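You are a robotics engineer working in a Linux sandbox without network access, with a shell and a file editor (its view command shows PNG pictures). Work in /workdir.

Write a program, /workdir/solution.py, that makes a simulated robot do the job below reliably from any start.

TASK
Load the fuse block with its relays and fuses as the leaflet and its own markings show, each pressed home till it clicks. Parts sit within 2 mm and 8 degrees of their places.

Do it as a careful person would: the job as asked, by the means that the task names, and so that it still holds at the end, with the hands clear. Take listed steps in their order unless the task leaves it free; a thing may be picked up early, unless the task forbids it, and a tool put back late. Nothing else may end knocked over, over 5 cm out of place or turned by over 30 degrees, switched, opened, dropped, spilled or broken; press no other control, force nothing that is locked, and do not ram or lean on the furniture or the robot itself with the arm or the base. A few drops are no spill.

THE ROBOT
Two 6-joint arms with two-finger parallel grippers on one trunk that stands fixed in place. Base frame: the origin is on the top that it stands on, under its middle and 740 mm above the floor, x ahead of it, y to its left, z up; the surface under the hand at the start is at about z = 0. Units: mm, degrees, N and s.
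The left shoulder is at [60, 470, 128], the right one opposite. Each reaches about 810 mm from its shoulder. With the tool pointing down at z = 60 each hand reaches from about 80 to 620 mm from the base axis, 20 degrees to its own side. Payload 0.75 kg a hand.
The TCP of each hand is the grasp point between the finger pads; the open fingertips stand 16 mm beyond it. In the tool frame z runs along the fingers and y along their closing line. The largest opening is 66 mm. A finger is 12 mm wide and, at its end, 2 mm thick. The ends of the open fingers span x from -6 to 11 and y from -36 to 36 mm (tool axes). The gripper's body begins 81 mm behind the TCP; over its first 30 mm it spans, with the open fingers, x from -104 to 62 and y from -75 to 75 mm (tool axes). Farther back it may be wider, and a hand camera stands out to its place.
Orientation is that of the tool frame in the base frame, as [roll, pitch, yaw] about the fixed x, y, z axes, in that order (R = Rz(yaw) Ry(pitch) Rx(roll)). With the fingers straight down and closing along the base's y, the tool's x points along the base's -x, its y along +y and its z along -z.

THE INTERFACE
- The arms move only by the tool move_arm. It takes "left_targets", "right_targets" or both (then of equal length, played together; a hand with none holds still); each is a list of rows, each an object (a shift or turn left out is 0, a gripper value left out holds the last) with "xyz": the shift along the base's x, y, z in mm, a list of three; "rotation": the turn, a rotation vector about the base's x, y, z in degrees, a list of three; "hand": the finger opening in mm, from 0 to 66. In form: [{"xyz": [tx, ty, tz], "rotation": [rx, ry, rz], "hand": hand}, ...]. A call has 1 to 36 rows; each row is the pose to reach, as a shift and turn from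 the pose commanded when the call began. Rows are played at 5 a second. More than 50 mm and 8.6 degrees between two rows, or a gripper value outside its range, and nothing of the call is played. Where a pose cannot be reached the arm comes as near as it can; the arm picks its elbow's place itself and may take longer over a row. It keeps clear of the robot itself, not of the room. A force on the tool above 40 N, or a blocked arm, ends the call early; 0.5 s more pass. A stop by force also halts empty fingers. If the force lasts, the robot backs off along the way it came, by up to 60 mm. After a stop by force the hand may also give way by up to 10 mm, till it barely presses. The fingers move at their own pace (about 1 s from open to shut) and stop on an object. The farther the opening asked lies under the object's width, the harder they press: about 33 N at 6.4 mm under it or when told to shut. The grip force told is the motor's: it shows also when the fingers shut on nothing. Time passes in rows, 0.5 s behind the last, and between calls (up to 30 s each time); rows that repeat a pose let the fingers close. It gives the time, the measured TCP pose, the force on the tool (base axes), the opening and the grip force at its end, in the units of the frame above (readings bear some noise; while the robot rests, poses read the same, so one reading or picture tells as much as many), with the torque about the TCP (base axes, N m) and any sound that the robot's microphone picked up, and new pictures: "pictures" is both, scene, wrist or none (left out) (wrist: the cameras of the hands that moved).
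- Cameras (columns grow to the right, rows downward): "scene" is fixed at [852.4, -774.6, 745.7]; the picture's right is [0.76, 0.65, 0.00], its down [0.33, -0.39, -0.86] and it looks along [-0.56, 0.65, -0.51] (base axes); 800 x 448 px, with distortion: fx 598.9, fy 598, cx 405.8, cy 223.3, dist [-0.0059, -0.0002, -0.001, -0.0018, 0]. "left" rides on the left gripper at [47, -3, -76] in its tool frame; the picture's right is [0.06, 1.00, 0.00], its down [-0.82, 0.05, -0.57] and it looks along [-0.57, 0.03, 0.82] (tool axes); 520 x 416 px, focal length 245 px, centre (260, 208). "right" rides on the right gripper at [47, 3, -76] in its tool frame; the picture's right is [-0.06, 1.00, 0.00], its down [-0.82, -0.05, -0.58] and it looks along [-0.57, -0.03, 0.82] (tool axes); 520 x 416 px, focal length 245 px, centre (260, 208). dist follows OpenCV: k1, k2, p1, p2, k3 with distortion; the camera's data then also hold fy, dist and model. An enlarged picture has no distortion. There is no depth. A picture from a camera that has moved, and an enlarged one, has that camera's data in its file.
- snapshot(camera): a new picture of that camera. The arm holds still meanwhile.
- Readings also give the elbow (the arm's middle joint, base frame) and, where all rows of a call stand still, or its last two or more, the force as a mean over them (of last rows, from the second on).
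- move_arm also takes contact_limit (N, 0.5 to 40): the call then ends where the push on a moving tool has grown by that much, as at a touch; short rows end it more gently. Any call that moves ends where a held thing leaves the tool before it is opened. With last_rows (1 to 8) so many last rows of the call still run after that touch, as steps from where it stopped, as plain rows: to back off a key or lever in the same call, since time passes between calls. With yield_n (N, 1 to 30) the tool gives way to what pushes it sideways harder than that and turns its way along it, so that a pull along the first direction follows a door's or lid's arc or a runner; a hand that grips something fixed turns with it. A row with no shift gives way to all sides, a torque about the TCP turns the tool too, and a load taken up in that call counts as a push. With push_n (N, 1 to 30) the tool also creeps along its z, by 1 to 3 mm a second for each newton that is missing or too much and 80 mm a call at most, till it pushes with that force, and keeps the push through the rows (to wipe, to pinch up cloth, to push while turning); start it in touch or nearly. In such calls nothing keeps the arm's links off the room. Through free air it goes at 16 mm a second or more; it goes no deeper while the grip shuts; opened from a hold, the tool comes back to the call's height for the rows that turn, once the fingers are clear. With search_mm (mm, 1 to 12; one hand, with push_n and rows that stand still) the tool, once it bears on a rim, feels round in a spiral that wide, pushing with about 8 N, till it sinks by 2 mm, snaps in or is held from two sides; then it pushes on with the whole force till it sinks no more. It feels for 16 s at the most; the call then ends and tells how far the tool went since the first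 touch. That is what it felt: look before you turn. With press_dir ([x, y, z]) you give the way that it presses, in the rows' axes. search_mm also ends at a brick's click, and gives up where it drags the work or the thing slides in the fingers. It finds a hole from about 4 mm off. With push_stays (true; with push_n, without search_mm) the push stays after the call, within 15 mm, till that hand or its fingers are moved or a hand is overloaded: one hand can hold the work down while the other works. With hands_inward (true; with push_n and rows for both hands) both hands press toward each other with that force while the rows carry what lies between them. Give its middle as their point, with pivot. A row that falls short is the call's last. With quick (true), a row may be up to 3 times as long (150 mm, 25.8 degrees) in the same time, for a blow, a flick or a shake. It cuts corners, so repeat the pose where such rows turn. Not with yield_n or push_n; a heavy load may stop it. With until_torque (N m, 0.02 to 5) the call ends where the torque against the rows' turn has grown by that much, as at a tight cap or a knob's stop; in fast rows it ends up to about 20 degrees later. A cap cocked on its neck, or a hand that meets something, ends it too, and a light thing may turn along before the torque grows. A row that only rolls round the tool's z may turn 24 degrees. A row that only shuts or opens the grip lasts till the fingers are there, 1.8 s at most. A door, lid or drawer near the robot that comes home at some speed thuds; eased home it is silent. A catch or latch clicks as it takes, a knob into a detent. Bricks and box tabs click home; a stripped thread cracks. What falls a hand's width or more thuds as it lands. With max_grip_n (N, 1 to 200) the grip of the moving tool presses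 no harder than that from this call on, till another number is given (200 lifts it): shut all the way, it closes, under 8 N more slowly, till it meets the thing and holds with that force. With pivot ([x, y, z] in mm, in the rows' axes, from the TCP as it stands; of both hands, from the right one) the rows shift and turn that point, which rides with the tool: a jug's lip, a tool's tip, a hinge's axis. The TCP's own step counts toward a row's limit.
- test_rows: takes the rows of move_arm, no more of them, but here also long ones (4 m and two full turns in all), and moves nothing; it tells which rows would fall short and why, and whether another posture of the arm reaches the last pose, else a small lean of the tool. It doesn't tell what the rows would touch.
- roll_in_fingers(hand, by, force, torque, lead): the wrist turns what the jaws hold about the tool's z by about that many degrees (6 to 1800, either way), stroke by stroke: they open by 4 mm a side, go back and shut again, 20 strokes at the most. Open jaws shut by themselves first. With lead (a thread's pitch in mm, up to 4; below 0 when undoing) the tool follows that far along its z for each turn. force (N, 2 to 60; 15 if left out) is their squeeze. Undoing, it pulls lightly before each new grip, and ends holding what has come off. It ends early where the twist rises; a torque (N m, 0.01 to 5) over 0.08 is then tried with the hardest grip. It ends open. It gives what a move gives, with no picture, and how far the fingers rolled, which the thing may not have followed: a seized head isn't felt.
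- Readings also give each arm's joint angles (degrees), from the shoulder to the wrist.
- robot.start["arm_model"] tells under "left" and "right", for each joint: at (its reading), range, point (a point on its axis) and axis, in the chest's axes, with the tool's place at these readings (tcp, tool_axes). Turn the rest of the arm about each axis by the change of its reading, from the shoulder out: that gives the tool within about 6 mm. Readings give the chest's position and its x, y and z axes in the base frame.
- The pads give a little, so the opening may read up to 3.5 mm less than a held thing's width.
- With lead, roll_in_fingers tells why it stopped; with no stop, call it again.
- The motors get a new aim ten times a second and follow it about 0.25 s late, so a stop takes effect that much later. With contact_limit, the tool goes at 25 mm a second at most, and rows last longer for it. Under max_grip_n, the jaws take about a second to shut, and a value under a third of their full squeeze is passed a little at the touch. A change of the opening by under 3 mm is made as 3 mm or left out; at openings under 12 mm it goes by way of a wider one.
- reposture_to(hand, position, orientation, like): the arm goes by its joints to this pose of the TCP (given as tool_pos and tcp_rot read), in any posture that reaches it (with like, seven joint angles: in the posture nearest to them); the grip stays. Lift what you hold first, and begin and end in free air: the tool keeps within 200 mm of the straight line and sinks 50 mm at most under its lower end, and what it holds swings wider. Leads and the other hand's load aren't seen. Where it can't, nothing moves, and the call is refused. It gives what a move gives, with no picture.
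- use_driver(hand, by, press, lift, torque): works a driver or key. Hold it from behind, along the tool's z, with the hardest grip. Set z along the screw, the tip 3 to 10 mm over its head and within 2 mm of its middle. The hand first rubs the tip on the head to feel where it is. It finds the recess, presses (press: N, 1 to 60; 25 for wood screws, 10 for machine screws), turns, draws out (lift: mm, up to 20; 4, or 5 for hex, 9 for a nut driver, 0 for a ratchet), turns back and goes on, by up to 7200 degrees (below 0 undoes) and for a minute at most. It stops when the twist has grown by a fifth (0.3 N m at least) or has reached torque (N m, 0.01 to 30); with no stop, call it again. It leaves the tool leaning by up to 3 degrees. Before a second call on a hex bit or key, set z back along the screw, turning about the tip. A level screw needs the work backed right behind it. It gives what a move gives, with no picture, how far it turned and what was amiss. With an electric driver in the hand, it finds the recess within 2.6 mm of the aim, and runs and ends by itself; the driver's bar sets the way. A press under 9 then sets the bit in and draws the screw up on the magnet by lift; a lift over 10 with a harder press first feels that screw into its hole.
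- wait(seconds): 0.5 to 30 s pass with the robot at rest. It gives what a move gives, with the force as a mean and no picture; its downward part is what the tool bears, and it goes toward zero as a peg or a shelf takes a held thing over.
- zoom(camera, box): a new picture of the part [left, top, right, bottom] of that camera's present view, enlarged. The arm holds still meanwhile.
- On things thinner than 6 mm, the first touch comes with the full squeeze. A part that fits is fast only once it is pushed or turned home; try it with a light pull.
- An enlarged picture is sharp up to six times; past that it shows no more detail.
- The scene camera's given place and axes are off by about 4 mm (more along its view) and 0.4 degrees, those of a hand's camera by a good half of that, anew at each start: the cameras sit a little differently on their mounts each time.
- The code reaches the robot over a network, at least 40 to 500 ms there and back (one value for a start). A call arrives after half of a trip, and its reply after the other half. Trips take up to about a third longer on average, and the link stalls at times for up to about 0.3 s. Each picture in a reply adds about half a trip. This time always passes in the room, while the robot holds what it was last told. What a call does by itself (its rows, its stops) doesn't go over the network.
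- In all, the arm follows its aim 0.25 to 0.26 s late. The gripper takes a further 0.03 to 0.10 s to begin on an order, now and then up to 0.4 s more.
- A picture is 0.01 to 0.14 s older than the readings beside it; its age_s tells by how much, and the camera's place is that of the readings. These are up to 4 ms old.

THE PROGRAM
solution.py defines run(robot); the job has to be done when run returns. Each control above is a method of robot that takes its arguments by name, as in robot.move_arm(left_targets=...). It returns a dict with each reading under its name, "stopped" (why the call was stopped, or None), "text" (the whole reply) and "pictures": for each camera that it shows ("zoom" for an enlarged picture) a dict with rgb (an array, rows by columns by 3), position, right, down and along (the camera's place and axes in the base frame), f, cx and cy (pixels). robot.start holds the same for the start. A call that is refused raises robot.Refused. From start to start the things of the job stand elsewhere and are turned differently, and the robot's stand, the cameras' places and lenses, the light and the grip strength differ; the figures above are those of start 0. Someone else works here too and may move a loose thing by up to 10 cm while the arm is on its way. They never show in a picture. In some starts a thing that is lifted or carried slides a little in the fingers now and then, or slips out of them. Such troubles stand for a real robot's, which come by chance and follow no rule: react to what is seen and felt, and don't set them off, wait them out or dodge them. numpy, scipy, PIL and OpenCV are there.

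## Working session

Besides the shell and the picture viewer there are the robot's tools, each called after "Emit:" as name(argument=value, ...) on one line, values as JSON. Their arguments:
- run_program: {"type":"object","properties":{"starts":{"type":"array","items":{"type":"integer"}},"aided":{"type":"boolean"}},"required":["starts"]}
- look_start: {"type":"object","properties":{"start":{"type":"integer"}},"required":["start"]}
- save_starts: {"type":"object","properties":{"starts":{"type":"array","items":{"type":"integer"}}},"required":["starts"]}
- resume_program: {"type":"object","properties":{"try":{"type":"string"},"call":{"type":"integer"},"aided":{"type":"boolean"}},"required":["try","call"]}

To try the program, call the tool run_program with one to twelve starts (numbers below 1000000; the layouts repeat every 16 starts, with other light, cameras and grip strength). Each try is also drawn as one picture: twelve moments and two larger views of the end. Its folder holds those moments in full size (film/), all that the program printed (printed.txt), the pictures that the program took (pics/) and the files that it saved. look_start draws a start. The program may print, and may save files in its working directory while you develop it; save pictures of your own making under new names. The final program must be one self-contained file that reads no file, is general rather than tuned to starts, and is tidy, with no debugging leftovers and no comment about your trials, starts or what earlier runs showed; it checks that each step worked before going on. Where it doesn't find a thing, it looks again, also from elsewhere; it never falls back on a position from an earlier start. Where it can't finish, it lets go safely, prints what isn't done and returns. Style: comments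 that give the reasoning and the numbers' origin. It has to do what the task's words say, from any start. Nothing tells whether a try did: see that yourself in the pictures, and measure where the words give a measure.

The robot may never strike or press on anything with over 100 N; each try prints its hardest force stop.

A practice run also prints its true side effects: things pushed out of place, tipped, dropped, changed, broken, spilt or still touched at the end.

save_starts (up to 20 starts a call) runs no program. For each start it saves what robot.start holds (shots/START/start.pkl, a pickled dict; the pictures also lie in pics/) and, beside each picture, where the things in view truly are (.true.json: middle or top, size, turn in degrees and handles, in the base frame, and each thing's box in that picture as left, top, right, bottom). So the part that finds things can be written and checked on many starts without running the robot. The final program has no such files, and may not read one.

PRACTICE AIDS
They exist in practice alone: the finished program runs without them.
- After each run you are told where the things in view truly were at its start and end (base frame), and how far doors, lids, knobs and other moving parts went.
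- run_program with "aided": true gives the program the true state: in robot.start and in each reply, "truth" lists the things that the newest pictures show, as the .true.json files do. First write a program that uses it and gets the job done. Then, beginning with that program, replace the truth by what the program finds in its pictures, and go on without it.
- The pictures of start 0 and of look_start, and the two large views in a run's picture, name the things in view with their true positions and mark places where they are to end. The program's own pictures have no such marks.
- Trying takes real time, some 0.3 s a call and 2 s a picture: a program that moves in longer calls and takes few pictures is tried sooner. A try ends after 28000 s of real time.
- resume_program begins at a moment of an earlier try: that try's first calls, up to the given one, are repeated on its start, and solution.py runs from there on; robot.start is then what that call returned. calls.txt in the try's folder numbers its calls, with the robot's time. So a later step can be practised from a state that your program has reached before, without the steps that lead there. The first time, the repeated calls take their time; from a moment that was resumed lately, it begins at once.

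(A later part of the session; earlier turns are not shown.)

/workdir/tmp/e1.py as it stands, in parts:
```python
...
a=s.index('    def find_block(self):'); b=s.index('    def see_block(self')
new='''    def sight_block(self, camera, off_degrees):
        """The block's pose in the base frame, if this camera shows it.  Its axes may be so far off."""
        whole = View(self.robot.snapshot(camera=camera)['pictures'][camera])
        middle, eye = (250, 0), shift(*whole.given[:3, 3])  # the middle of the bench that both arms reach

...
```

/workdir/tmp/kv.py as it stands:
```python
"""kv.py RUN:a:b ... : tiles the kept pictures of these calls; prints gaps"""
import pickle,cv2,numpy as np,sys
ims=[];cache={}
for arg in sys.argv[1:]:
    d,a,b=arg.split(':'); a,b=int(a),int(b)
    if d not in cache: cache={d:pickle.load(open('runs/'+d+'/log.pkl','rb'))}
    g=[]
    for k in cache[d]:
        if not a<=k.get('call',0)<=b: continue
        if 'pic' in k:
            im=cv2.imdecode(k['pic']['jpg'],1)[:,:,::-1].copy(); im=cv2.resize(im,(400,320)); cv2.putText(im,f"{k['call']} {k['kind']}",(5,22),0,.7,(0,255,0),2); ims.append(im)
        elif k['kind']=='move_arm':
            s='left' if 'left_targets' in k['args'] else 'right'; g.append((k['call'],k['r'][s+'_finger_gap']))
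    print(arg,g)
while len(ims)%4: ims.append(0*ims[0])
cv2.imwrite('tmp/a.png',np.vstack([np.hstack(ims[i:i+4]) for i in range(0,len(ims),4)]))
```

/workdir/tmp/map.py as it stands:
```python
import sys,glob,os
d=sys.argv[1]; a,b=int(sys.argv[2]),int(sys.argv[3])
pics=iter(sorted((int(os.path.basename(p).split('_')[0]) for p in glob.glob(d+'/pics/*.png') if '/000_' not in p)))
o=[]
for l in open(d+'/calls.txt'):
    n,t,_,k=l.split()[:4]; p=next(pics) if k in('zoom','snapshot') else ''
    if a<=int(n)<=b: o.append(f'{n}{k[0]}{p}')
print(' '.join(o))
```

Emit:
run_program(starts=[5,10,14,24,31,44], aided=true)

```text
start 5: the program ran to its end; ended at 3042 s after 1591 calls; force stops 1, the hardest at 44 N; side effects: none; picture: runs/045_start5/film.png
truly, at the start (base frame, mm): black cube relay middle [379.0, 118.0, 22.0], turned -97.0 degrees; grey cube relay middle [428.0, 112.0, 22.0], turned -97.0 degrees; blue cube relay middle [372.0, 64.0, 22.0], turned -97.0 degrees; brown cube relay middle [422.0, 58.0, 22.0], turned -97.0 degrees; white micro relay middle [323.0, 70.0, 22.0], turned -97.0 degrees; green micro relay middle [279.0, 129.0, 22.0], turned -97.0 degrees; black micro relay middle [329.0, 124.0, 22.0], turned -97.0 degrees; red maxi fuse middle [336.0, -380.0, 20.0], turned -97.0 degrees; orange maxi fuse middle [375.0, -385.0, 20.0], turned -97.0 degrees; yellow maxi fuse middle [329.0, -434.0, 20.0], turned -97.0 degrees; blue maxi fuse middle [369.0, -439.0, 20.0], turned -97.0 degrees; pink cartridge fuse middle [256.0, -371.0, 24.0], turned -97.0 degrees; green cartridge fuse middle [296.0, -376.0, 24.0], turned -97.0 degrees; blue cartridge fuse middle [216.0, -367.0, 24.0], turned -97.0 degrees; red cartridge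 fuse middle [290.0, -429.0, 24.0], turned -97.0 degrees; yellow cartridge fuse middle [210.0, -420.0, 24.0], turned -97.0 degrees
truly, at the end (base frame, mm): black cube relay middle [386.0, -68.0, 55.0], turned -97.0 degrees; grey cube relay middle [379.0, -129.0, 55.0], turned -97.0 degrees; blue cube relay middle [372.0, -191.0, 55.0], turned -96.0 degrees; brown cube relay middle [364.0, -253.0, 55.0], turned -97.0 degrees; white micro relay middle [336.0, -59.0, 55.0], turned -96.0 degrees; green micro relay middle [330.0, -106.0, 55.0], turned -96.0 degrees; black micro relay middle [324.0, -155.0, 55.0], turned -96.0 degrees; red maxi fuse middle [319.0, -204.0, 53.0], turned -97.0 degrees; orange maxi fuse middle [313.0, -252.0, 53.0], turned -97.0 degrees; yellow maxi fuse middle [266.0, -247.0, 53.0], turned -97.0 degrees; blue maxi fuse middle [271.0, -199.0, 53.0], turned -97.0 degrees; pink cartridge fuse middle [275.0, -165.0, 48.0], turned -97.0 degrees; green cartridge fuse middle [286.0, -70.0, 48.0], turned -97.0 degrees; blue cartridge fuse middle [283.0, -93.0, 48.0], turned -97.0 degrees; red cartridge fuse middle [281.0, -117.0, 48.0], turned -97.0 degrees; yellow cartridge fuse middle [278.0, -141.0, 48.0], turned -97.0 degrees
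OUTCOME []

start 10: the program ran to its end; ended at 3290 s after 1455 calls; force stops 0; side effects: none; picture: runs/045_start10/film.png
truly, at the start (base frame, mm): black cube relay middle [174.0, 207.0, 22.0], turned -84.0 degrees; grey cube relay middle [224.0, 213.0, 22.0], turned -84.0 degrees; blue cube relay middle [180.0, 154.0, 22.0], turned -84.0 degrees; brown cube relay middle [230.0, 159.0, 22.0], turned -84.0 degrees; white micro relay middle [130.0, 148.0, 22.0], turned -84.0 degrees; green micro relay middle [75.0, 197.0, 22.0], turned -84.0 degrees; black micro relay middle [125.0, 202.0, 22.0], turned -84.0 degrees; red maxi fuse middle [242.0, -288.0, 20.0], turned -84.0 degrees; orange maxi fuse middle [281.0, -284.0, 20.0], turned -84.0 degrees; yellow maxi fuse middle [247.0, -342.0, 20.0], turned -84.0 degrees; blue maxi fuse middle [287.0, -338.0, 20.0], turned -84.0 degrees; pink cartridge fuse middle [162.0, -297.0, 24.0], turned -84.0 degrees; green cartridge fuse middle [202.0, -293.0, 24.0], turned -84.0 degrees; blue cartridge fuse middle [122.0, -301.0, 24.0], turned -84.0 degrees; red cartridge fuse middle [207.0, -346.0, 24.0], turned -84.0 degrees; yellow cartridge fuse middle [128.0, -355.0, 24.0], turned -84.0 degrees
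truly, at the end (base frame, mm): black cube relay middle [182.0, 107.0, 20.0], turned -67.0 degrees; grey cube relay middle [229.0, -34.0, 55.0], turned -84.0 degrees; blue cube relay middle [236.0, -96.0, 55.0], turned -84.0 degrees; brown cube relay middle [242.0, -158.0, 55.0], turned -84.0 degrees; white micro relay middle [172.0, 25.0, 55.0], turned -84.0 degrees; green micro relay middle [74.0, 194.0, 24.0], turned -83.0 degrees; black micro relay middle [182.0, -71.0, 55.0], turned -84.0 degrees; red maxi fuse middle [187.0, -120.0, 53.0], turned -84.0 degrees; orange maxi fuse middle [192.0, -168.0, 53.0], turned -84.0 degrees; yellow maxi fuse middle [144.0, -173.0, 53.0], turned -84.0 degrees; blue maxi fuse middle [139.0, -125.0, 53.0], turned -84.0 degrees; pink cartridge fuse middle [123.0, 28.0, 48.0], turned -84.0 degrees; green cartridge fuse middle [125.0, 4.0, 48.0], turned -84.0 degrees; blue cartridge fuse middle [128.0, -20.0, 48.0], turned -84.0 degrees; red cartridge fuse middle [130.0, -44.0, 48.0], turned -84.0 degrees; yellow cartridge fuse middle [133.0, -68.0, 48.0], turned -84.0 degrees
OUTCOME [('black cube relay FAN', False), ('green micro relay FOG', False)]

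start 14: the program ran to its end; ended at 2489 s after 1201 calls; force stops 0; side effects: none; picture: runs/045_start14/film.png
truly, at the start (base frame, mm): black cube relay middle [225.0, 202.0, 22.0], turned -96.0 degrees; grey cube relay middle [274.0, 197.0, 22.0], turned -96.0 degrees; blue cube relay middle [219.0, 148.0, 22.0], turned -96.0 degrees; brown cube relay middle [269.0, 143.0, 22.0], turned -96.0 degrees; white micro relay middle [169.0, 154.0, 22.0], turned -96.0 degrees; green micro relay middle [125.0, 212.0, 22.0], turned -96.0 degrees; black micro relay middle [175.0, 207.0, 22.0], turned -96.0 degrees; red maxi fuse middle [188.0, -297.0, 20.0], turned -96.0 degrees; orange maxi fuse middle [228.0, -301.0, 20.0], turned -96.0 degrees; yellow maxi fuse middle [183.0, -350.0, 20.0], turned -96.0 degrees; blue maxi fuse middle [222.0, -355.0, 20.0], turned -96.0 degrees; pink cartridge fuse middle [109.0, -288.0, 24.0], turned -96.0 degrees; green cartridge fuse middle [148.0, -293.0, 24.0], turned -96.0 degrees; blue cartridge fuse middle [69.0, -284.0, 24.0], turned -96.0 degrees; red cartridge fuse middle [143.0, -346.0, 24.0], turned -96.0 degrees; yellow cartridge fuse middle [63.0, -338.0, 24.0], turned -96.0 degrees
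truly, at the end (base frame, mm): black cube relay middle [235.0, 16.0, 55.0], turned -96.0 degrees; grey cube relay middle [228.0, -46.0, 55.0], turned -96.0 degrees; blue cube relay middle [222.0, -107.0, 56.0], turned -95.0 degrees; brown cube relay middle [215.0, -169.0, 56.0], turned -96.0 degrees; white micro relay middle [184.0, 24.0, 55.0], turned -96.0 degrees; green micro relay middle [179.0, -23.0, 55.0], turned -96.0 degrees; black micro relay middle [174.0, -71.0, 55.0], turned -96.0 degrees; red maxi fuse middle [169.0, -121.0, 53.0], turned -96.0 degrees; orange maxi fuse middle [164.0, -168.0, 53.0], turned -96.0 degrees; yellow maxi fuse middle [116.0, -163.0, 53.0], turned -96.0 degrees; blue maxi fuse middle [121.0, -116.0, 53.0], turned -96.0 degrees; pink cartridge fuse middle [137.0, 37.0, 48.0], turned -96.0 degrees; green cartridge fuse middle [135.0, 13.0, 48.0], turned -96.0 degrees; blue cartridge fuse middle [132.0, -10.0, 48.0], turned -96.0 degrees; red cartridge fuse middle [130.0, -34.0, 48.0], turned -96.0 degrees; yellow cartridge fuse middle [-24.0, -278.0, 7.0], turned 136.0 degrees
OUTCOME [('yellow cartridge fuse 60', False)]

start 24: the program ran to its end; ended at 2055 s after 1153 calls; force stops 1, the hardest at 40 N; side effects: none; picture: runs/045_start24/film.png
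truly, at the start (base frame, mm): black cube relay middle [175.0, 245.0, 22.0], turned -84.0 degrees; grey cube relay middle [225.0, 250.0, 22.0], turned -84.0 degrees; blue cube relay middle [180.0, 191.0, 22.0], turned -84.0 degrees; brown cube relay middle [230.0, 196.0, 22.0], turned -84.0 degrees; white micro relay middle [130.0, 186.0, 22.0], turned -84.0 degrees; green micro relay middle [75.0, 235.0, 22.0], turned -84.0 degrees; black micro relay middle [125.0, 240.0, 22.0], turned -84.0 degrees; red maxi fuse middle [239.0, -251.0, 20.0], turned -84.0 degrees; orange maxi fuse middle [279.0, -247.0, 20.0], turned -84.0 degrees; yellow maxi fuse middle [244.0, -305.0, 20.0], turned -84.0 degrees; blue maxi fuse middle [284.0, -301.0, 20.0], turned -84.0 degrees; pink cartridge fuse middle [159.0, -259.0, 24.0], turned -84.0 degrees; green cartridge fuse middle [199.0, -255.0, 24.0], turned -84.0 degrees; blue cartridge fuse middle [119.0, -263.0, 24.0], turned -84.0 degrees; red cartridge fuse middle [204.0, -309.0, 24.0], turned -84.0 degrees; yellow cartridge fuse middle [125.0, -317.0, 24.0], turned -84.0 degrees
truly, at the end (base frame, mm): black cube relay middle [222.0, 65.0, 55.0], turned -84.0 degrees; grey cube relay middle [228.0, 3.0, 56.0], turned -84.0 degrees; blue cube relay middle [234.0, -59.0, 55.0], turned -84.0 degrees; brown cube relay middle [240.0, -120.0, 55.0], turned -84.0 degrees; white micro relay middle [171.0, 63.0, 55.0], turned -84.0 degrees; green micro relay middle [175.0, 15.0, 56.0], turned -84.0 degrees; black micro relay middle [180.0, -33.0, 55.0], turned -84.0 degrees; red maxi fuse middle [185.0, -82.0, 53.0], turned -84.0 degrees; orange maxi fuse middle [190.0, -130.0, 53.0], turned -84.0 degrees; yellow maxi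 fuse middle [142.0, -135.0, 53.0], turned -84.0 degrees; blue maxi fuse middle [137.0, -87.0, 53.0], turned -84.0 degrees; pink cartridge fuse middle [122.0, 66.0, 48.0], turned -84.0 degrees; green cartridge fuse middle [124.0, 42.0, 48.0], turned -84.0 degrees; blue cartridge fuse middle [127.0, 18.0, 48.0], turned -85.0 degrees; red cartridge fuse middle [129.0, -5.0, 48.0], turned -84.0 degrees; yellow cartridge fuse middle [132.0, -29.0, 48.0], turned -85.0 degrees
OUTCOME []

start 31: the program ran to its end; ended at 2024 s after 1077 calls; force stops 0; side effects: none; picture: runs/045_start31/film.png
truly, at the start (base frame, mm): black cube relay middle [139.0, -254.0, 22.0], turned 93.0 degrees; grey cube relay middle [89.0, -257.0, 22.0], turned 93.0 degrees; blue cube relay middle [136.0, -200.0, 22.0], turned 93.0 degrees; brown cube relay middle [86.0, -203.0, 22.0], turned 93.0 degrees; green micro relay middle [239.0, -248.0, 22.0], turned 93.0 degrees; black micro relay middle [189.0, -251.0, 22.0], turned 93.0 degrees; red maxi fuse middle [94.0, 244.0, 20.0], turned 93.0 degrees; orange maxi fuse middle [54.0, 242.0, 20.0], turned 93.0 degrees; yellow maxi fuse middle [91.0, 298.0, 20.0], turned 93.0 degrees; blue maxi fuse middle [51.0, 296.0, 20.0], turned 93.0 degrees; pink cartridge fuse middle [174.0, 249.0, 24.0], turned 93.0 degrees; green cartridge fuse middle [134.0, 247.0, 24.0], turned 93.0 degrees; blue cartridge fuse middle [214.0, 251.0, 24.0], turned 93.0 degrees; red cartridge fuse middle [131.0, 300.0, 24.0], turned 93.0 degrees; yellow cartridge fuse middle [211.0, 305.0, 24.0], turned 93.0 degrees; pink cartridge fuse middle [171.0, 303.0, 24.0], turned 93.0 degrees
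truly, at the end (base frame, mm): black cube relay middle [99.0, -72.0, 55.0], turned 93.0 degrees; grey cube relay middle [95.0, -10.0, 55.0], turned 94.0 degrees; blue cube relay middle [92.0, 52.0, 55.0], turned 93.0 degrees; brown cube relay middle [88.0, 114.0, 55.0], turned 93.0 degrees; white micro relay middle [150.0, -72.0, 55.0], turned 93.0 degrees; green micro relay middle [147.0, -24.0, 55.0], turned 93.0 degrees; black micro relay middle [145.0, 24.0, 55.0], turned 93.0 degrees; red maxi fuse middle [142.0, 74.0, 53.0], turned 93.0 degrees; blue maxi fuse middle [190.0, 76.0, 53.0], turned 93.0 degrees; pink cartridge fuse middle [192.0, 43.0, 48.0], turned 93.0 degrees; green cartridge fuse middle [197.0, -53.0, 48.0], turned 93.0 degrees; blue cartridge fuse middle [196.0, -29.0, 48.0], turned 94.0 degrees; red cartridge fuse middle [194.0, -5.0, 48.0], turned 93.0 degrees; yellow cartridge fuse middle [193.0, 19.0, 48.0], turned 93.0 degrees; pink cartridge fuse middle [199.0, -77.0, 48.0], turned 93.0 degrees
OUTCOME []

start 44: the program ran to its end; ended at 5564 s after 2608 calls; force stops 49, the hardest at 61 N; side effects: none; picture: runs/045_start44/film.png
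truly, at the start (base frame, mm): black cube relay middle [196.0, 228.0, 22.0], turned -88.0 degrees; grey cube relay middle [246.0, 230.0, 22.0], turned -88.0 degrees; blue cube relay middle [198.0, 174.0, 22.0], turned -88.0 degrees; brown cube relay middle [248.0, 176.0, 22.0], turned -88.0 degrees; white micro relay middle [148.0, 172.0, 22.0], turned -88.0 degrees; green micro relay middle [96.0, 224.0, 22.0], turned -88.0 degrees; black micro relay middle [146.0, 226.0, 22.0], turned -88.0 degrees; red maxi fuse middle [231.0, -271.0, 20.0], turned -88.0 degrees; orange maxi fuse middle [271.0, -269.0, 20.0], turned -88.0 degrees; yellow maxi fuse middle [234.0, -325.0, 20.0], turned -88.0 degrees; blue maxi fuse middle [274.0, -323.0, 20.0], turned -88.0 degrees; pink cartridge fuse middle [152.0, -274.0, 24.0], turned -88.0 degrees; green cartridge fuse middle [191.0, -273.0, 24.0], turned -88.0 degrees; blue cartridge fuse middle [112.0, -276.0, 24.0], turned -88.0 degrees; red cartridge fuse middle [194.0, -327.0, 24.0], turned -88.0 degrees; yellow cartridge fuse middle [114.0, -330.0, 24.0], turned -88.0 degrees
truly, at the end (base frame, mm): black cube relay middle [233.0, 45.0, 55.0], turned -87.0 degrees; grey cube relay middle [235.0, -17.0, 55.0], turned -88.0 degrees; blue cube relay middle [238.0, -78.0, 55.0], turned -87.0 degrees; brown cube relay middle [240.0, -141.0, 56.0], turned -88.0 degrees; white micro relay middle [182.0, 46.0, 55.0], turned -87.0 degrees; green micro relay middle [184.0, -2.0, 55.0], turned -88.0 degrees; black micro relay middle [29.0, 346.0, 12.0], turned 127.0 degrees; red maxi fuse middle [187.0, -100.0, 53.0], turned -88.0 degrees; orange maxi fuse middle [189.0, -147.0, 53.0], turned -88.0 degrees; yellow maxi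 fuse middle [141.0, -150.0, 54.0], turned -88.0 degrees; blue maxi fuse middle [139.0, -101.0, 53.0], turned -88.0 degrees; pink cartridge fuse middle [133.0, 53.0, 48.0], turned -88.0 degrees; green cartridge fuse middle [134.0, 28.0, 48.0], turned -87.0 degrees; blue cartridge fuse middle [135.0, 4.0, 48.0], turned -88.0 degrees; red cartridge fuse middle [136.0, -20.0, 48.0], turned -88.0 degrees; yellow cartridge fuse middle [164.0, -37.0, 43.0], turned -30.0 degrees
OUTCOME [('black micro relay WIPE', False), ('yellow cartridge fuse 60', False)]
```

```bash
cd /workdir; python tmp/dr.py 'runs/045*' | grep -E "^0|!|\] $" | sed 's/F\[[-0-9 ]*\] //g' | cut -c1-230; echo; grep -E "passed its limit|==|TROUBLE|SEARCH" runs/045_start44/log.txt | sed -E 's/! stopped in row ([0-9]+) \((\w+) hand\): the force on the tool passed its limit at/STOP \1 \2/; s/\(the readings.*//' | awk '/STOP/{s++} s>0' | cut -c1-90 | head -50
```

```text
045_start10
  brown cube START 43SOCK OK !it would not click [93 48 73] [0 -0 0] 131SOCK OK 
  black cube FAN 266B[-112 44][-184 19 22] [-107 18 26] [-0 -0 0] !no arm can take !no arm can take !no arm can take !no arm can take 1015tumble !something is in the [53 69 52] [50 90 -146] ... +12 [58 79 45] [-0 -0 178]
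  green micro FOG 346A[-275 -70][-288 -61 27] [-270 -79 47] [18 26 -2] 366SOCK !something is in the [-271 -81 47] [18 26 -3] 394SOCK !something is in the [-271 -81 47] [18 26 -2] 422SOCK ... +21 [-270 -85 47] [18 26 -3]
045_start14
  yellow cartridge 60 952B[236 -82][227 -172 5] [229 -168 7] [-96 -46 -96] !it was not found 
  pink cartridge 30 814SOCK OK 1008SOCK OK !no arm can take !no arm can take !no arm can take !no arm can take 
045_start24
  orange maxi 40 416A[227 70][236 55 22] [236 42 23] [90 0 0] 461lay 485pocket 519SOCK !it is not where [226 44 39] [-28 -0 -0] 540lay 565pocket ... +2 OK
  blue cartridge 20 704B[222 -83][238 -67 23] [250 -65 25] [-6 89 6] 868lay 888pocket 919SOCK !it slipped out of [243 23 24] [-61 79 -79] 990lay 1010pocket ... +2 OK
045_start31
  yellow maxi 20 502A[277 33][271 94 22] 515tumble !the fingers did not 539tumble !something is in the 565tumble [232 -236 4] [-70 67 -67] 604pocket 633SOCK ... +1 OK
  yellow cartridge 60 856SOCK !it is not where [291 -86 29] [2 53 -0] 995lay 1015pocket 1046SOCK OK 
045_start44
  black micro WIPE 428A[-281 -22][-401 -142 11] [-387 -125 11] [-106 -34 -106] [-387 -123 11] [-106 -34 -106] 2004lay !something is in the [-387 -123 11] [-106 -34 -106] 2042lay !something is in the [-387 -123 11] [-106 -34 -106] 
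  green micro FOG 542A[-275 -81][-250 -87 29] [-233 -88 30] [12 89 -12] 608lay 635pocket 667SOCK OK !no arm can take !no arm can take !no arm can take ... +1 !no arm can take
  red maxi 50 738A[212 30][271 8 30] 878tumble 919tumble [431 182 4] [69 -69 -69] 959pocket !it could not be !it could not be [458 180 4] [68 69 69] 1066pocket ... +6 OK
  pink cartridge 30 1231B[65 -49][78 -47 77] 1451SOCK OK 1483tumble !it slipped out of 1528tumble [446 183 6] [-68 -70 70] 1570lay !the fingers could not ... +9 OK
  red cartridge 50 1315SOCK !it is not where 1334SOCK OK 
  yellow cartridge 60 1392C[-7 -51][-17 -21 43] [-25 -14 43] [-54 -72 7] 1682lay !something is in the !it was not found [-25 -14 43] [-54 -72 8] 2443lay !something is in the [-25 -14 43] [-54 -72 8] ... +12 [-25 -14 43] [-53 -72 8
045_start5
  red maxi 50 358A[224 34][166 -8 5] [176 -12 4] [-77 75 -64] 534lay !it is not where [177 -11 4] [-77 75 -64] 562lay 587pocket 620SOCK OK 
  blue maxi 60 422A[278 80][284 146 2] [271 127 4] [88 -21 -21] 654lay 678pocket 711SOCK !it is not where 732SOCK OK 
  yellow maxi 20 487C[98 -53][150 -234 2] [158 -224 4] [-87 25 -25] 767lay 790pocket !it did not go [449 120 4] [-70 67 -67] !no arm can take !no arm can take [447 121 4] [-70 67 -67] ... +6 OK
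  pink cartridge 30 873A[270 -42][226 -39 21] [284 -67 24] [86 31 31] 1017SOCK OK 1045lay !it is not where [269 -7 24] [79 49 49] 1184lay 1204pocket ... +5 OK
  yellow cartridge 60 1072SOCK !something is in the 1122pocket 1151SOCK OK 

 974   STOP 11 right 55 N 
 976   STOP 5 right 59 N 
 979   STOP 6 right 48 N 
 982   STOP 8 right 47 N 
 985   STOP 6 right 46 N 
 988   STOP 6 right 49 N 
 991   STOP 6 right 50 N 
 994   STOP 6 right 50 N 
 997   STOP 6 right 48 N 
1000   STOP 6 right 49 N 
1003   STOP 6 right 48 N 
1004 TROUBLE it could not be brought over the opening
1007   STOP 8 right 43 N 
1009   STOP 6 right 44 N 
1012   STOP 5 right 48 N 
1015   STOP 6 right 49 N 
1018   STOP 6 right 45 N 
1021   STOP 6 right 49 N 
1024   STOP 6 right 48 N 
1027   STOP 6 right 48 N 
1030   STOP 6 right 46 N 
1033   STOP 6 right 50 N 
1036   STOP 5 right 46 N 
1037 TROUBLE it could not be brought over the opening
1049 SEARCH red maxi fuse 50 [463.22 178.89  43.73]
1066 == red maxi fuse 50 right lean 44.0 goal [222.67  34.33  36.1    0.     0.     0.  ]
1081   STOP 9 right 40 N 
1083   STOP 5 right 55 N 
1086   STOP 6 right 53 N 
1089   STOP 8 right 50 N 
1092   STOP 6 right 45 N 
1095   STOP 6 right 49 N 
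1098   STOP 6 right 50 N 
1101   STOP 5 right 48 N 
1104   STOP 6 right 52 N 
1107   STOP 6 right 48 N 
1110   STOP 6 right 50 N 
1111 TROUBLE it could not be brought over the opening
1114   STOP 7 right 44 N 
1116   STOP 6 right 45 N 
1119   STOP 5 right 53 N 
1122   STOP 6 right 48 N 
1125   STOP 6 right 51 N 
1128   STOP 6 right 50 N 
1131   STOP 6 right 50 N 
1134   STOP 6 right 46 N 
1137   STOP 6 right 50 N 
1140   STOP 6 right 51 N 
1143   STOP 6 right 51 N 
1144 TROUBLE it could not be brought over the opening
```

```bash
cd /workdir && f() { awk -v a=$2 -v b=$3 '$1>=a && $1<=b' runs/045_start$1/log.txt | grep -v -E "deck" | sed -E 's/! stopped in row ([0-9]+) \((\w+) hand\): the force on the tool/STOP \1 \2/; s/\(the readings[^[]*//; s/; the commanded pose[^[]*//' | cut -c1-150; echo; }; f 44 959 978 | grep -v part; f 10 43 92 | grep -v -E "held|grip miss"; f 10 366 378;  grep -E "== green micro" runs/045_start10/log.txt | cut -c1-100; python tmp/map.py runs/045_start44 1004 1006;  python tmp/map.py runs/045_start10 372 380; python tmp/map.py runs/045_start10 266 290
```

```text
 959 == red maxi fuse 50 right lean 40.0 goal [222.67  34.33  36.1    0.     0.     0.  ]
 962   grip miss [-4.6   2.63 35.05]
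 964   grip miss [-0.44 -0.23 24.05]
 965   move miss [-0.27  0.85  5.63] [-0.19  0.77  0.1   0.14 -0.66  0.59] [0 1 1 0 0 1]
 966   grip miss [-0.12  0.61  2.6 ]
 974   STOP 11 right passed its limit at 55 N [reset] [] [ 1.33 -1.66  1.8 ] 27.8
 975   move miss [-2.57  6.84 92.58] [ 0.26  6.88 10.08 -2.44 -8.63 -6.31] [1 1 1 0 0 0]
 976   STOP 5 right passed its limit at 59 N [reset] [] [ 1.04 -3.65 -1.6 ] 27.8
 977   move miss [ -1.05   7.9  129.38] [  0.37  11.56  10.93  -2.09 -11.36  -7.06] [1 1 1 0 0 0]
 978   pocket 0.91 [ 0.82 -2.4 ]

  43 == brown cube relay START left lean 28.0 goal [93.  50.  73.3  0.   0.   0. ]
  46   part 0.95 [-221.32   72.51   42.17] [ 0.16  0.01 -0.26]
  48   part 0.96 [-220.86   72.43   42.05] [ 0.18 -0.15 -0.24]
  50   part 0.95 [-220.81   72.6    41.85] [ 0.14 -0.04 -0.02]
  55   move miss [-0.52 -1.11 -6.22] [-0.02 -0.23 -0.61 -0.24  0.33  0.32] [1 1 0 0 1 1]
  57   hover [-3.48 -1.21 35.1 ] [-0.2   0.99 -0.03]
  58   move miss [-0.12 -2.33  5.59] [-0.02  0.14  0.78 -0.61 -0.99  0.34] [0 0 1 1 0 0]
  60   hover [-0.26 -2.28 23.49] [-0.41 -0.04 -0.23]
  63   hover [-1.3  -0.11  0.54] [ 0.07  0.31 -0.5 ]
  66   hover [1.2  0.7  8.76] [ 0.33 -0.39 -0.02]
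  69   hover [-1.06 -0.12 -0.43] [-0.13  1.01 -0.08]
  70   !  ['the left tool went since the first touch: [0.7, 0.0, -4.7]'] [ 4.5  -1.19 13.8 ] 26.9
  74   no click, tips -6.16 [-1.13 -0.08 -5.32] [-0.41  2.06  0.34]
  75   !  ['heard: snap'] [ 4.26  0.34 17.5 ] 26.9
  75   press 8 [ 4.26  0.34 17.5 ] [ 0.08  0.41 -1.12] 0.26
  78   move miss [-0.11 -1.36  6.58] [-0.05  0.38  0.51 -0.21 -0.8   0.14] [1 0 0 0 1 1]
  80   part 0.95 [91.76 49.82 75.95] [0.05 0.08 0.26]
  80   result brown cube relay START clicked True proud 2.65
  83   move miss [-2.1  -2.19 -4.51] [-0.12  0.21 -1.09 -0.17  0.37 -0.19] [1 1 1 1 0 0]
  87   move miss [ 0.3  -0.88  6.52] [ 0.03  0.32  0.56 -0.4  -0.67 -0.04] [1 0 1 1 0 1]
  88   press 8 [ 0.16  0.59 16.1 ] [ 1.01 -0.91  6.04] 0.7
  89   press 14 [-4.   -0.67 18.9 ] [ 0.15 -1.18  5.44] 0.31
  90   press 19 [ 0.84  1.22 23.4 ] [ 0.07 -1.08  5.46] 0.32
  91   press 23 [-0.61  0.87 29.2 ] [ 0.1  -0.77  5.25] 0.28
  92   press 27 [ 4.22 -0.06 37.5 ] [ 0.01 -0.65  5.33] 0.28

 366 == green micro relay FOG left lean 19.43 goal [-48.   -1.   73.3   0.    0.    0. ]
 369   part 0.98 [-263.21  -79.77   42.65] [17.78 25.96 -2.85]
 369   grip miss [-7.84  0.73 40.61]
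 371   part 0.97 [-262.79  -79.68   41.61] [17.89 25.94 -2.87]
 371   grip miss [-0.57  0.78 24.37]
 372   STOP 7 left changed by as much as was asked[] [ 0.63 -0.67  8.5 ] 35.8
 373   move miss [-0.14 -3.55 11.23] [-0.65  1.4   0.76 -0.34 -2.03  0.4 ] [0 1 1 0 0 1]
 373 TROUBLE something is in the way of the fingers
 375 SEARCH green micro relay FOG [-267.78  -82.38   45.56]

 331 == green micro relay FOG left lean 0.0 goal [-48.   -1.   73.3   0.    0.    0. ]
 366 == green micro relay FOG left lean 19.43 goal [-48.   -1.   73.3   0.    0.    0. ]
 394 == green micro relay FOG left lean 24.32 goal [-48.   -1.   73.3   0.    0.    0. ]
 422 == green micro relay FOG left lean 17.05 goal [-48.   -1.   73.3   0.    0.    0. ]
 450 == green micro relay FOG left lean 17.99 goal [-48.   -1.   73.3   0.    0.    0. ]
1315 == green micro relay FOG left lean 30.38 goal [-48.   -1.   73.3   0.    0.    0. ]
1343 == green micro relay FOG left lean 19.48 goal [-48.   -1.   73.3   0.    0.    0. ]
1371 == green micro relay FOG left lean 24.35 goal [-48.   -1.   73.3   0.    0.    0. ]
1399 == green micro relay FOG left lean 16.78 goal [-48.   -1.   73.3   0.    0.    0. ]
1427 == green micro relay FOG left lean 30.49 goal [-48.   -1.   73.3   0.    0.    0. ]
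1004r 1005s1044 1006s1047
372m 373r 374s403 375s405 376m 377m 378z410 379z412 380m
266m 267s302 268s302 269m 270z303 271z304 272m 273z306 274m 275s307 276z309 277m 278s311 279z312 280m 281s315 282z316 283m 284s318 285z319 286s322 287s323 288s324 289s325 290s326
```

```bash
cd /workdir && cat > tmp/sc.py <<'E'
"""sc.py RUN:n ... : the scene picture nearest to number n, and the hand picture after it"""
import cv2,glob,sys,numpy as np,os
rows=[]
for arg in sys.argv[1:]:
    d,n=arg.split(':'); P=sorted(glob.glob(f'runs/{d}/pics/*.png'),key=lambda p:int(os.path.basename(p).split('_')[0]))
    num=lambda p:int(os.path.basename(p).split('_')[0])
    s=min((p for p in P if 'scene' in p),key=lambda p:abs(num(p)-int(n))); w=next(p for p in P if num(p)>num(s))
    rows.append(np.hstack([cv2.resize(cv2.imread(s),(800,448)),cv2.resize(cv2.imread(w),(560,448))])); print(s,w)
cv2.imwrite('tmp/a.png',np.vstack(rows))
E
python tmp/sc.py 045_start44:1055 045_start10:410
```

```text
runs/045_start44/pics/1068_scene.png runs/045_start44/pics/1069_right.png
runs/045_start10/pics/415_scene.png runs/045_start10/pics/416_left.png
```

View /workdir/tmp/a.png

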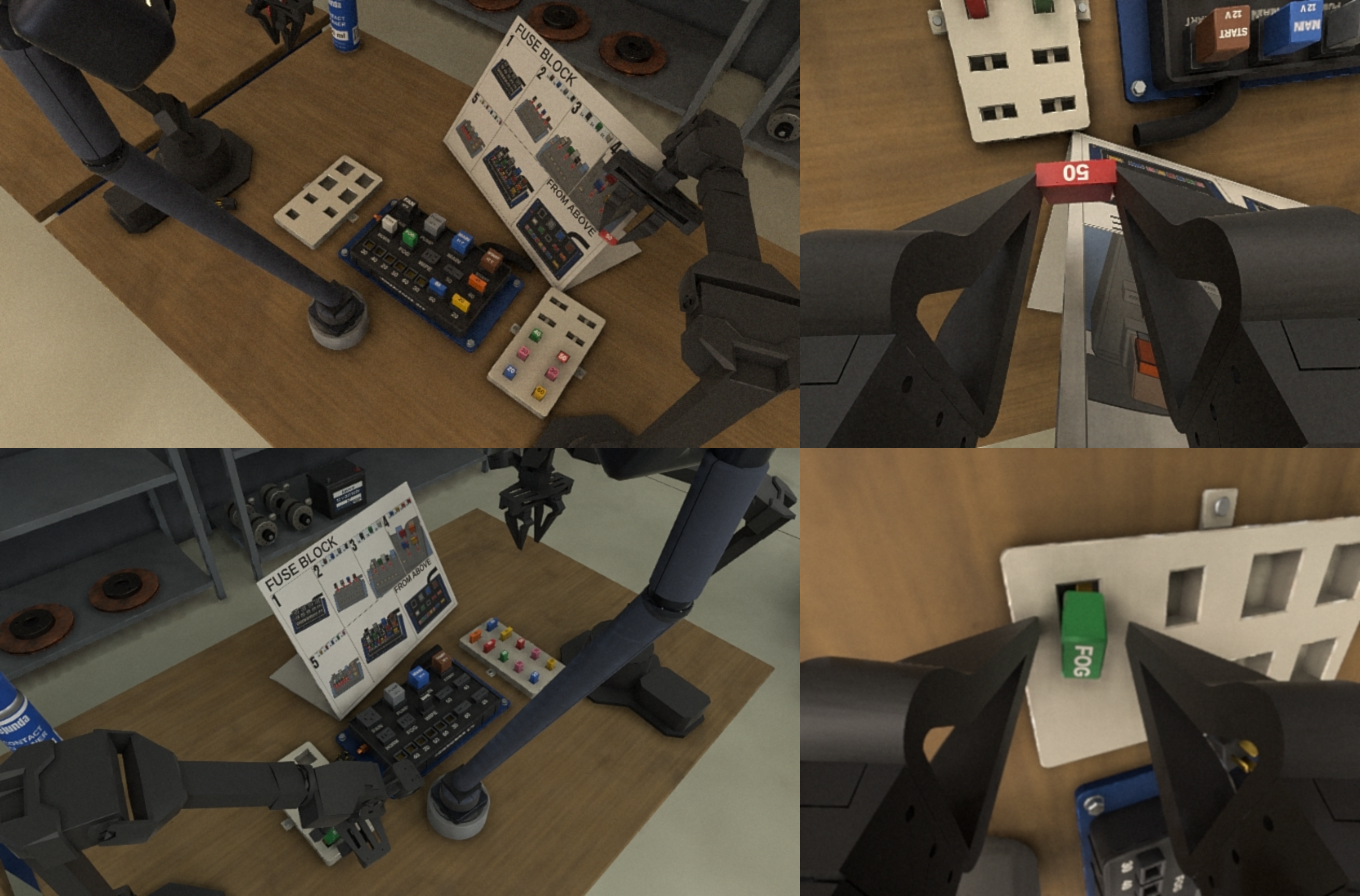

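```bash
cd /workdir && f() { awk -v a=$2 -v b=$3 '$1>=a && $1<=b' runs/045_start$1/log.txt | sed -E 's/! stopped in row ([0-9]+) \((\w+) hand\): the force on the tool/STOP \1 \2/; s/\(the readings[^[]*//; s/; the commanded pose[^[]*//' | cut -c1-150; echo; }; f 10 76 175 | grep -E "result"; f 10 266 330 | grep -v "move miss"; f 10 985 1015 | grep -v "move miss"; grep -h "result" runs/04[345]*/log.txt | grep True | awk '{p=$NF; n++; if(p>1.5)a++; if(p>2.3)b++} END{print n,a,b}'; python tmp/kv.py 045_start10:273:290 > /dev/null
```

```text
  80   result brown cube relay START clicked True proud 2.65
  97   result brown cube relay START clicked False proud 1.43
 113   result brown cube relay START clicked False proud 1.72
 167   result brown cube relay START clicked True proud 0.89
 266 DROPPED B black cube relay FAN [-112.71   44.21] [-184.68   19.82   22.22] [-67.0, 174, [0.0, 40.0]]
 266 TROUBLE it slipped out of the fingers
 268 SEARCH black cube relay FAN [-111.79   45.13  124.8 ]
 273   outline 0.39 [-72.15  55.97  48.  ] [ 0. 90.  0.]
 275   no deck 1
 276   read at [-111.79   45.13   58.  ] 0.75 [-76.84  31.11  29.94] [   1.31    1.94 -178.1 ]
 278   no deck 9
 279   read at [-111.79   45.13   58.  ] 0.86 [-92.24  34.69  22.86] [ 63.58 -52.33  -0.3 ]
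 281   deck 25 [ 8.89 -0.78  1.46] [-0.69  0.24 -0.38] 10
 282   read at [-111.79   45.13   58.  ] 0.8 [-79.7   31.49  32.78] [ -53.99   96.36 -141.61]
 284   no deck 7
 285   read at [-111.79   45.13   58.  ] 0.9 [-107.18   18.55   26.32] [-0.37 -0.55  0.55]
 285   FOUND [-0.  0.] [-107.18   18.55   26.32] [-0.   -0.    0.55]
 285 TROUBLE no arm can take it where it lies
 287 TROUBLE no arm can take it where it lies
 289 TROUBLE no arm can take it where it lies
 291 TROUBLE no arm can take it where it lies
 294   test left hand would fall short: row 2, 3, 4 (row 2: joint 6 at its end (1 is at the shoulder); short by 250.0 mm and 176.0 degrees; another po
 295   test left hand would fall short: row 3, 4 (row 3: joint 6 at its end (1 is at the shoulder); short by 65.0 mm and 182.0 degrees; another postur
 295 == black micro relay WIPE left lean 6.0 goal [ 0.  -1.  73.3  0.   0.   0. ]
 301   part 0.96 [-269.05  -32.23   42.49] [-0.2   0.    0.19]
 301   grip miss [-7.38  4.43 34.24]
 303   part 0.96 [-268.56  -32.1    41.71] [-0.36 -0.23  0.23]
 303   grip miss [-0.71 -0.18 24.65]
 305   part 0.96 [-268.13  -32.05   41.31] [-0.2   0.    0.28]
 305   grip miss [-0.84 -1.47  1.2 ]
 311   deck 16 [-0.63 -0.4  -0.14] [ 0.17 -0.16  0.2 ] 2
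 312   held 0.95 [ 0.05 -1.38  0.52] [-0.29 -0.4   0.04] 
 312   hover [-1.99  1.34 31.65] [-0.2   0.69  0.39]
 314   deck 13 [-0.19  0.08  0.18] [-0.03 -0.07 -0.  ] 2
 315   held 0.95 [-0.02  0.01  0.04] [-0.02  0.03 -0.02] 
 315   hover [ 0.5  -0.81 16.68] [ 0.01 -0.18  0.07]
 317   deck 8 [ 0.12 -0.14  0.26] [ 0.05 -0.04  0.04] 2
 318   held 0.94 [-0.05 -0.    0.06] [-0.01  0.07 -0.02] 
 318   hover [-0.25  0.05  0.04] [-0.02  0.28  0.23]
 319   !  ['the left tool went since the first touch: [0.3, 0.0, -4.2]'] [-0.03 -2.11 16.6 ] 14.4
 322   deck 8 [ 0.11 -0.18  0.27] [-0.   -0.21  0.05] 2
 323   held 0.94 [0.49 0.08 0.25] [-0.1   2.23  0.13] 
 323   no click, tips -7.34 [ 0.38  0.13 -7.31] [0.02 1.92 0.18]
 324   !  ['heard: snap'] [ 3.9  -0.22 15.6 ] 14.4
 324   press 8 [ 3.9  -0.22 15.6 ] [ 0.21  0.09 -2.11] 0.17
 328   deck 11 [-0.46  0.44 -0.3 ] [-0.05  0.01  0.01] 2
 329   part 0.96 [ 0.6  -0.81 72.69] [-0.64 -0.12 -0.15]
 329   result black micro relay WIPE clicked True proud -0.61

 988   outline 0.65 [-174.82   20.62   13.  ] [109.58 142.8    0.  ]
 993   no deck 0
 994   read at [-174.82   20.62   13.  ] 0 [-107.84  140.17  179.25] [141.63 -33.13 -10.9 ]
 996   no deck 0
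 997   read at [-174.82   20.62   13.  ] 0 [-244.01  138.46  178.81] [139.62  41.71  13.1 ]
 999   no deck 0
1000   read at [-174.82   20.62   13.  ] 0 [-310.76   18.76  180.11] [104.2  110.76  35.04]
1002   no deck 0
1003   read at [-174.82   20.62   13.  ] 0.37 [-180.96    6.19    4.89] [ -23.24  105.59 -110.47]
1010   no deck 6
1011   read at [-174.82   20.62   13.  ] 0 [-38.48  22.53 173.74] [ 104.35 -111.02  -34.78]
1015 == black cube relay FAN left lean 20.0 goal None

274 5 1
```

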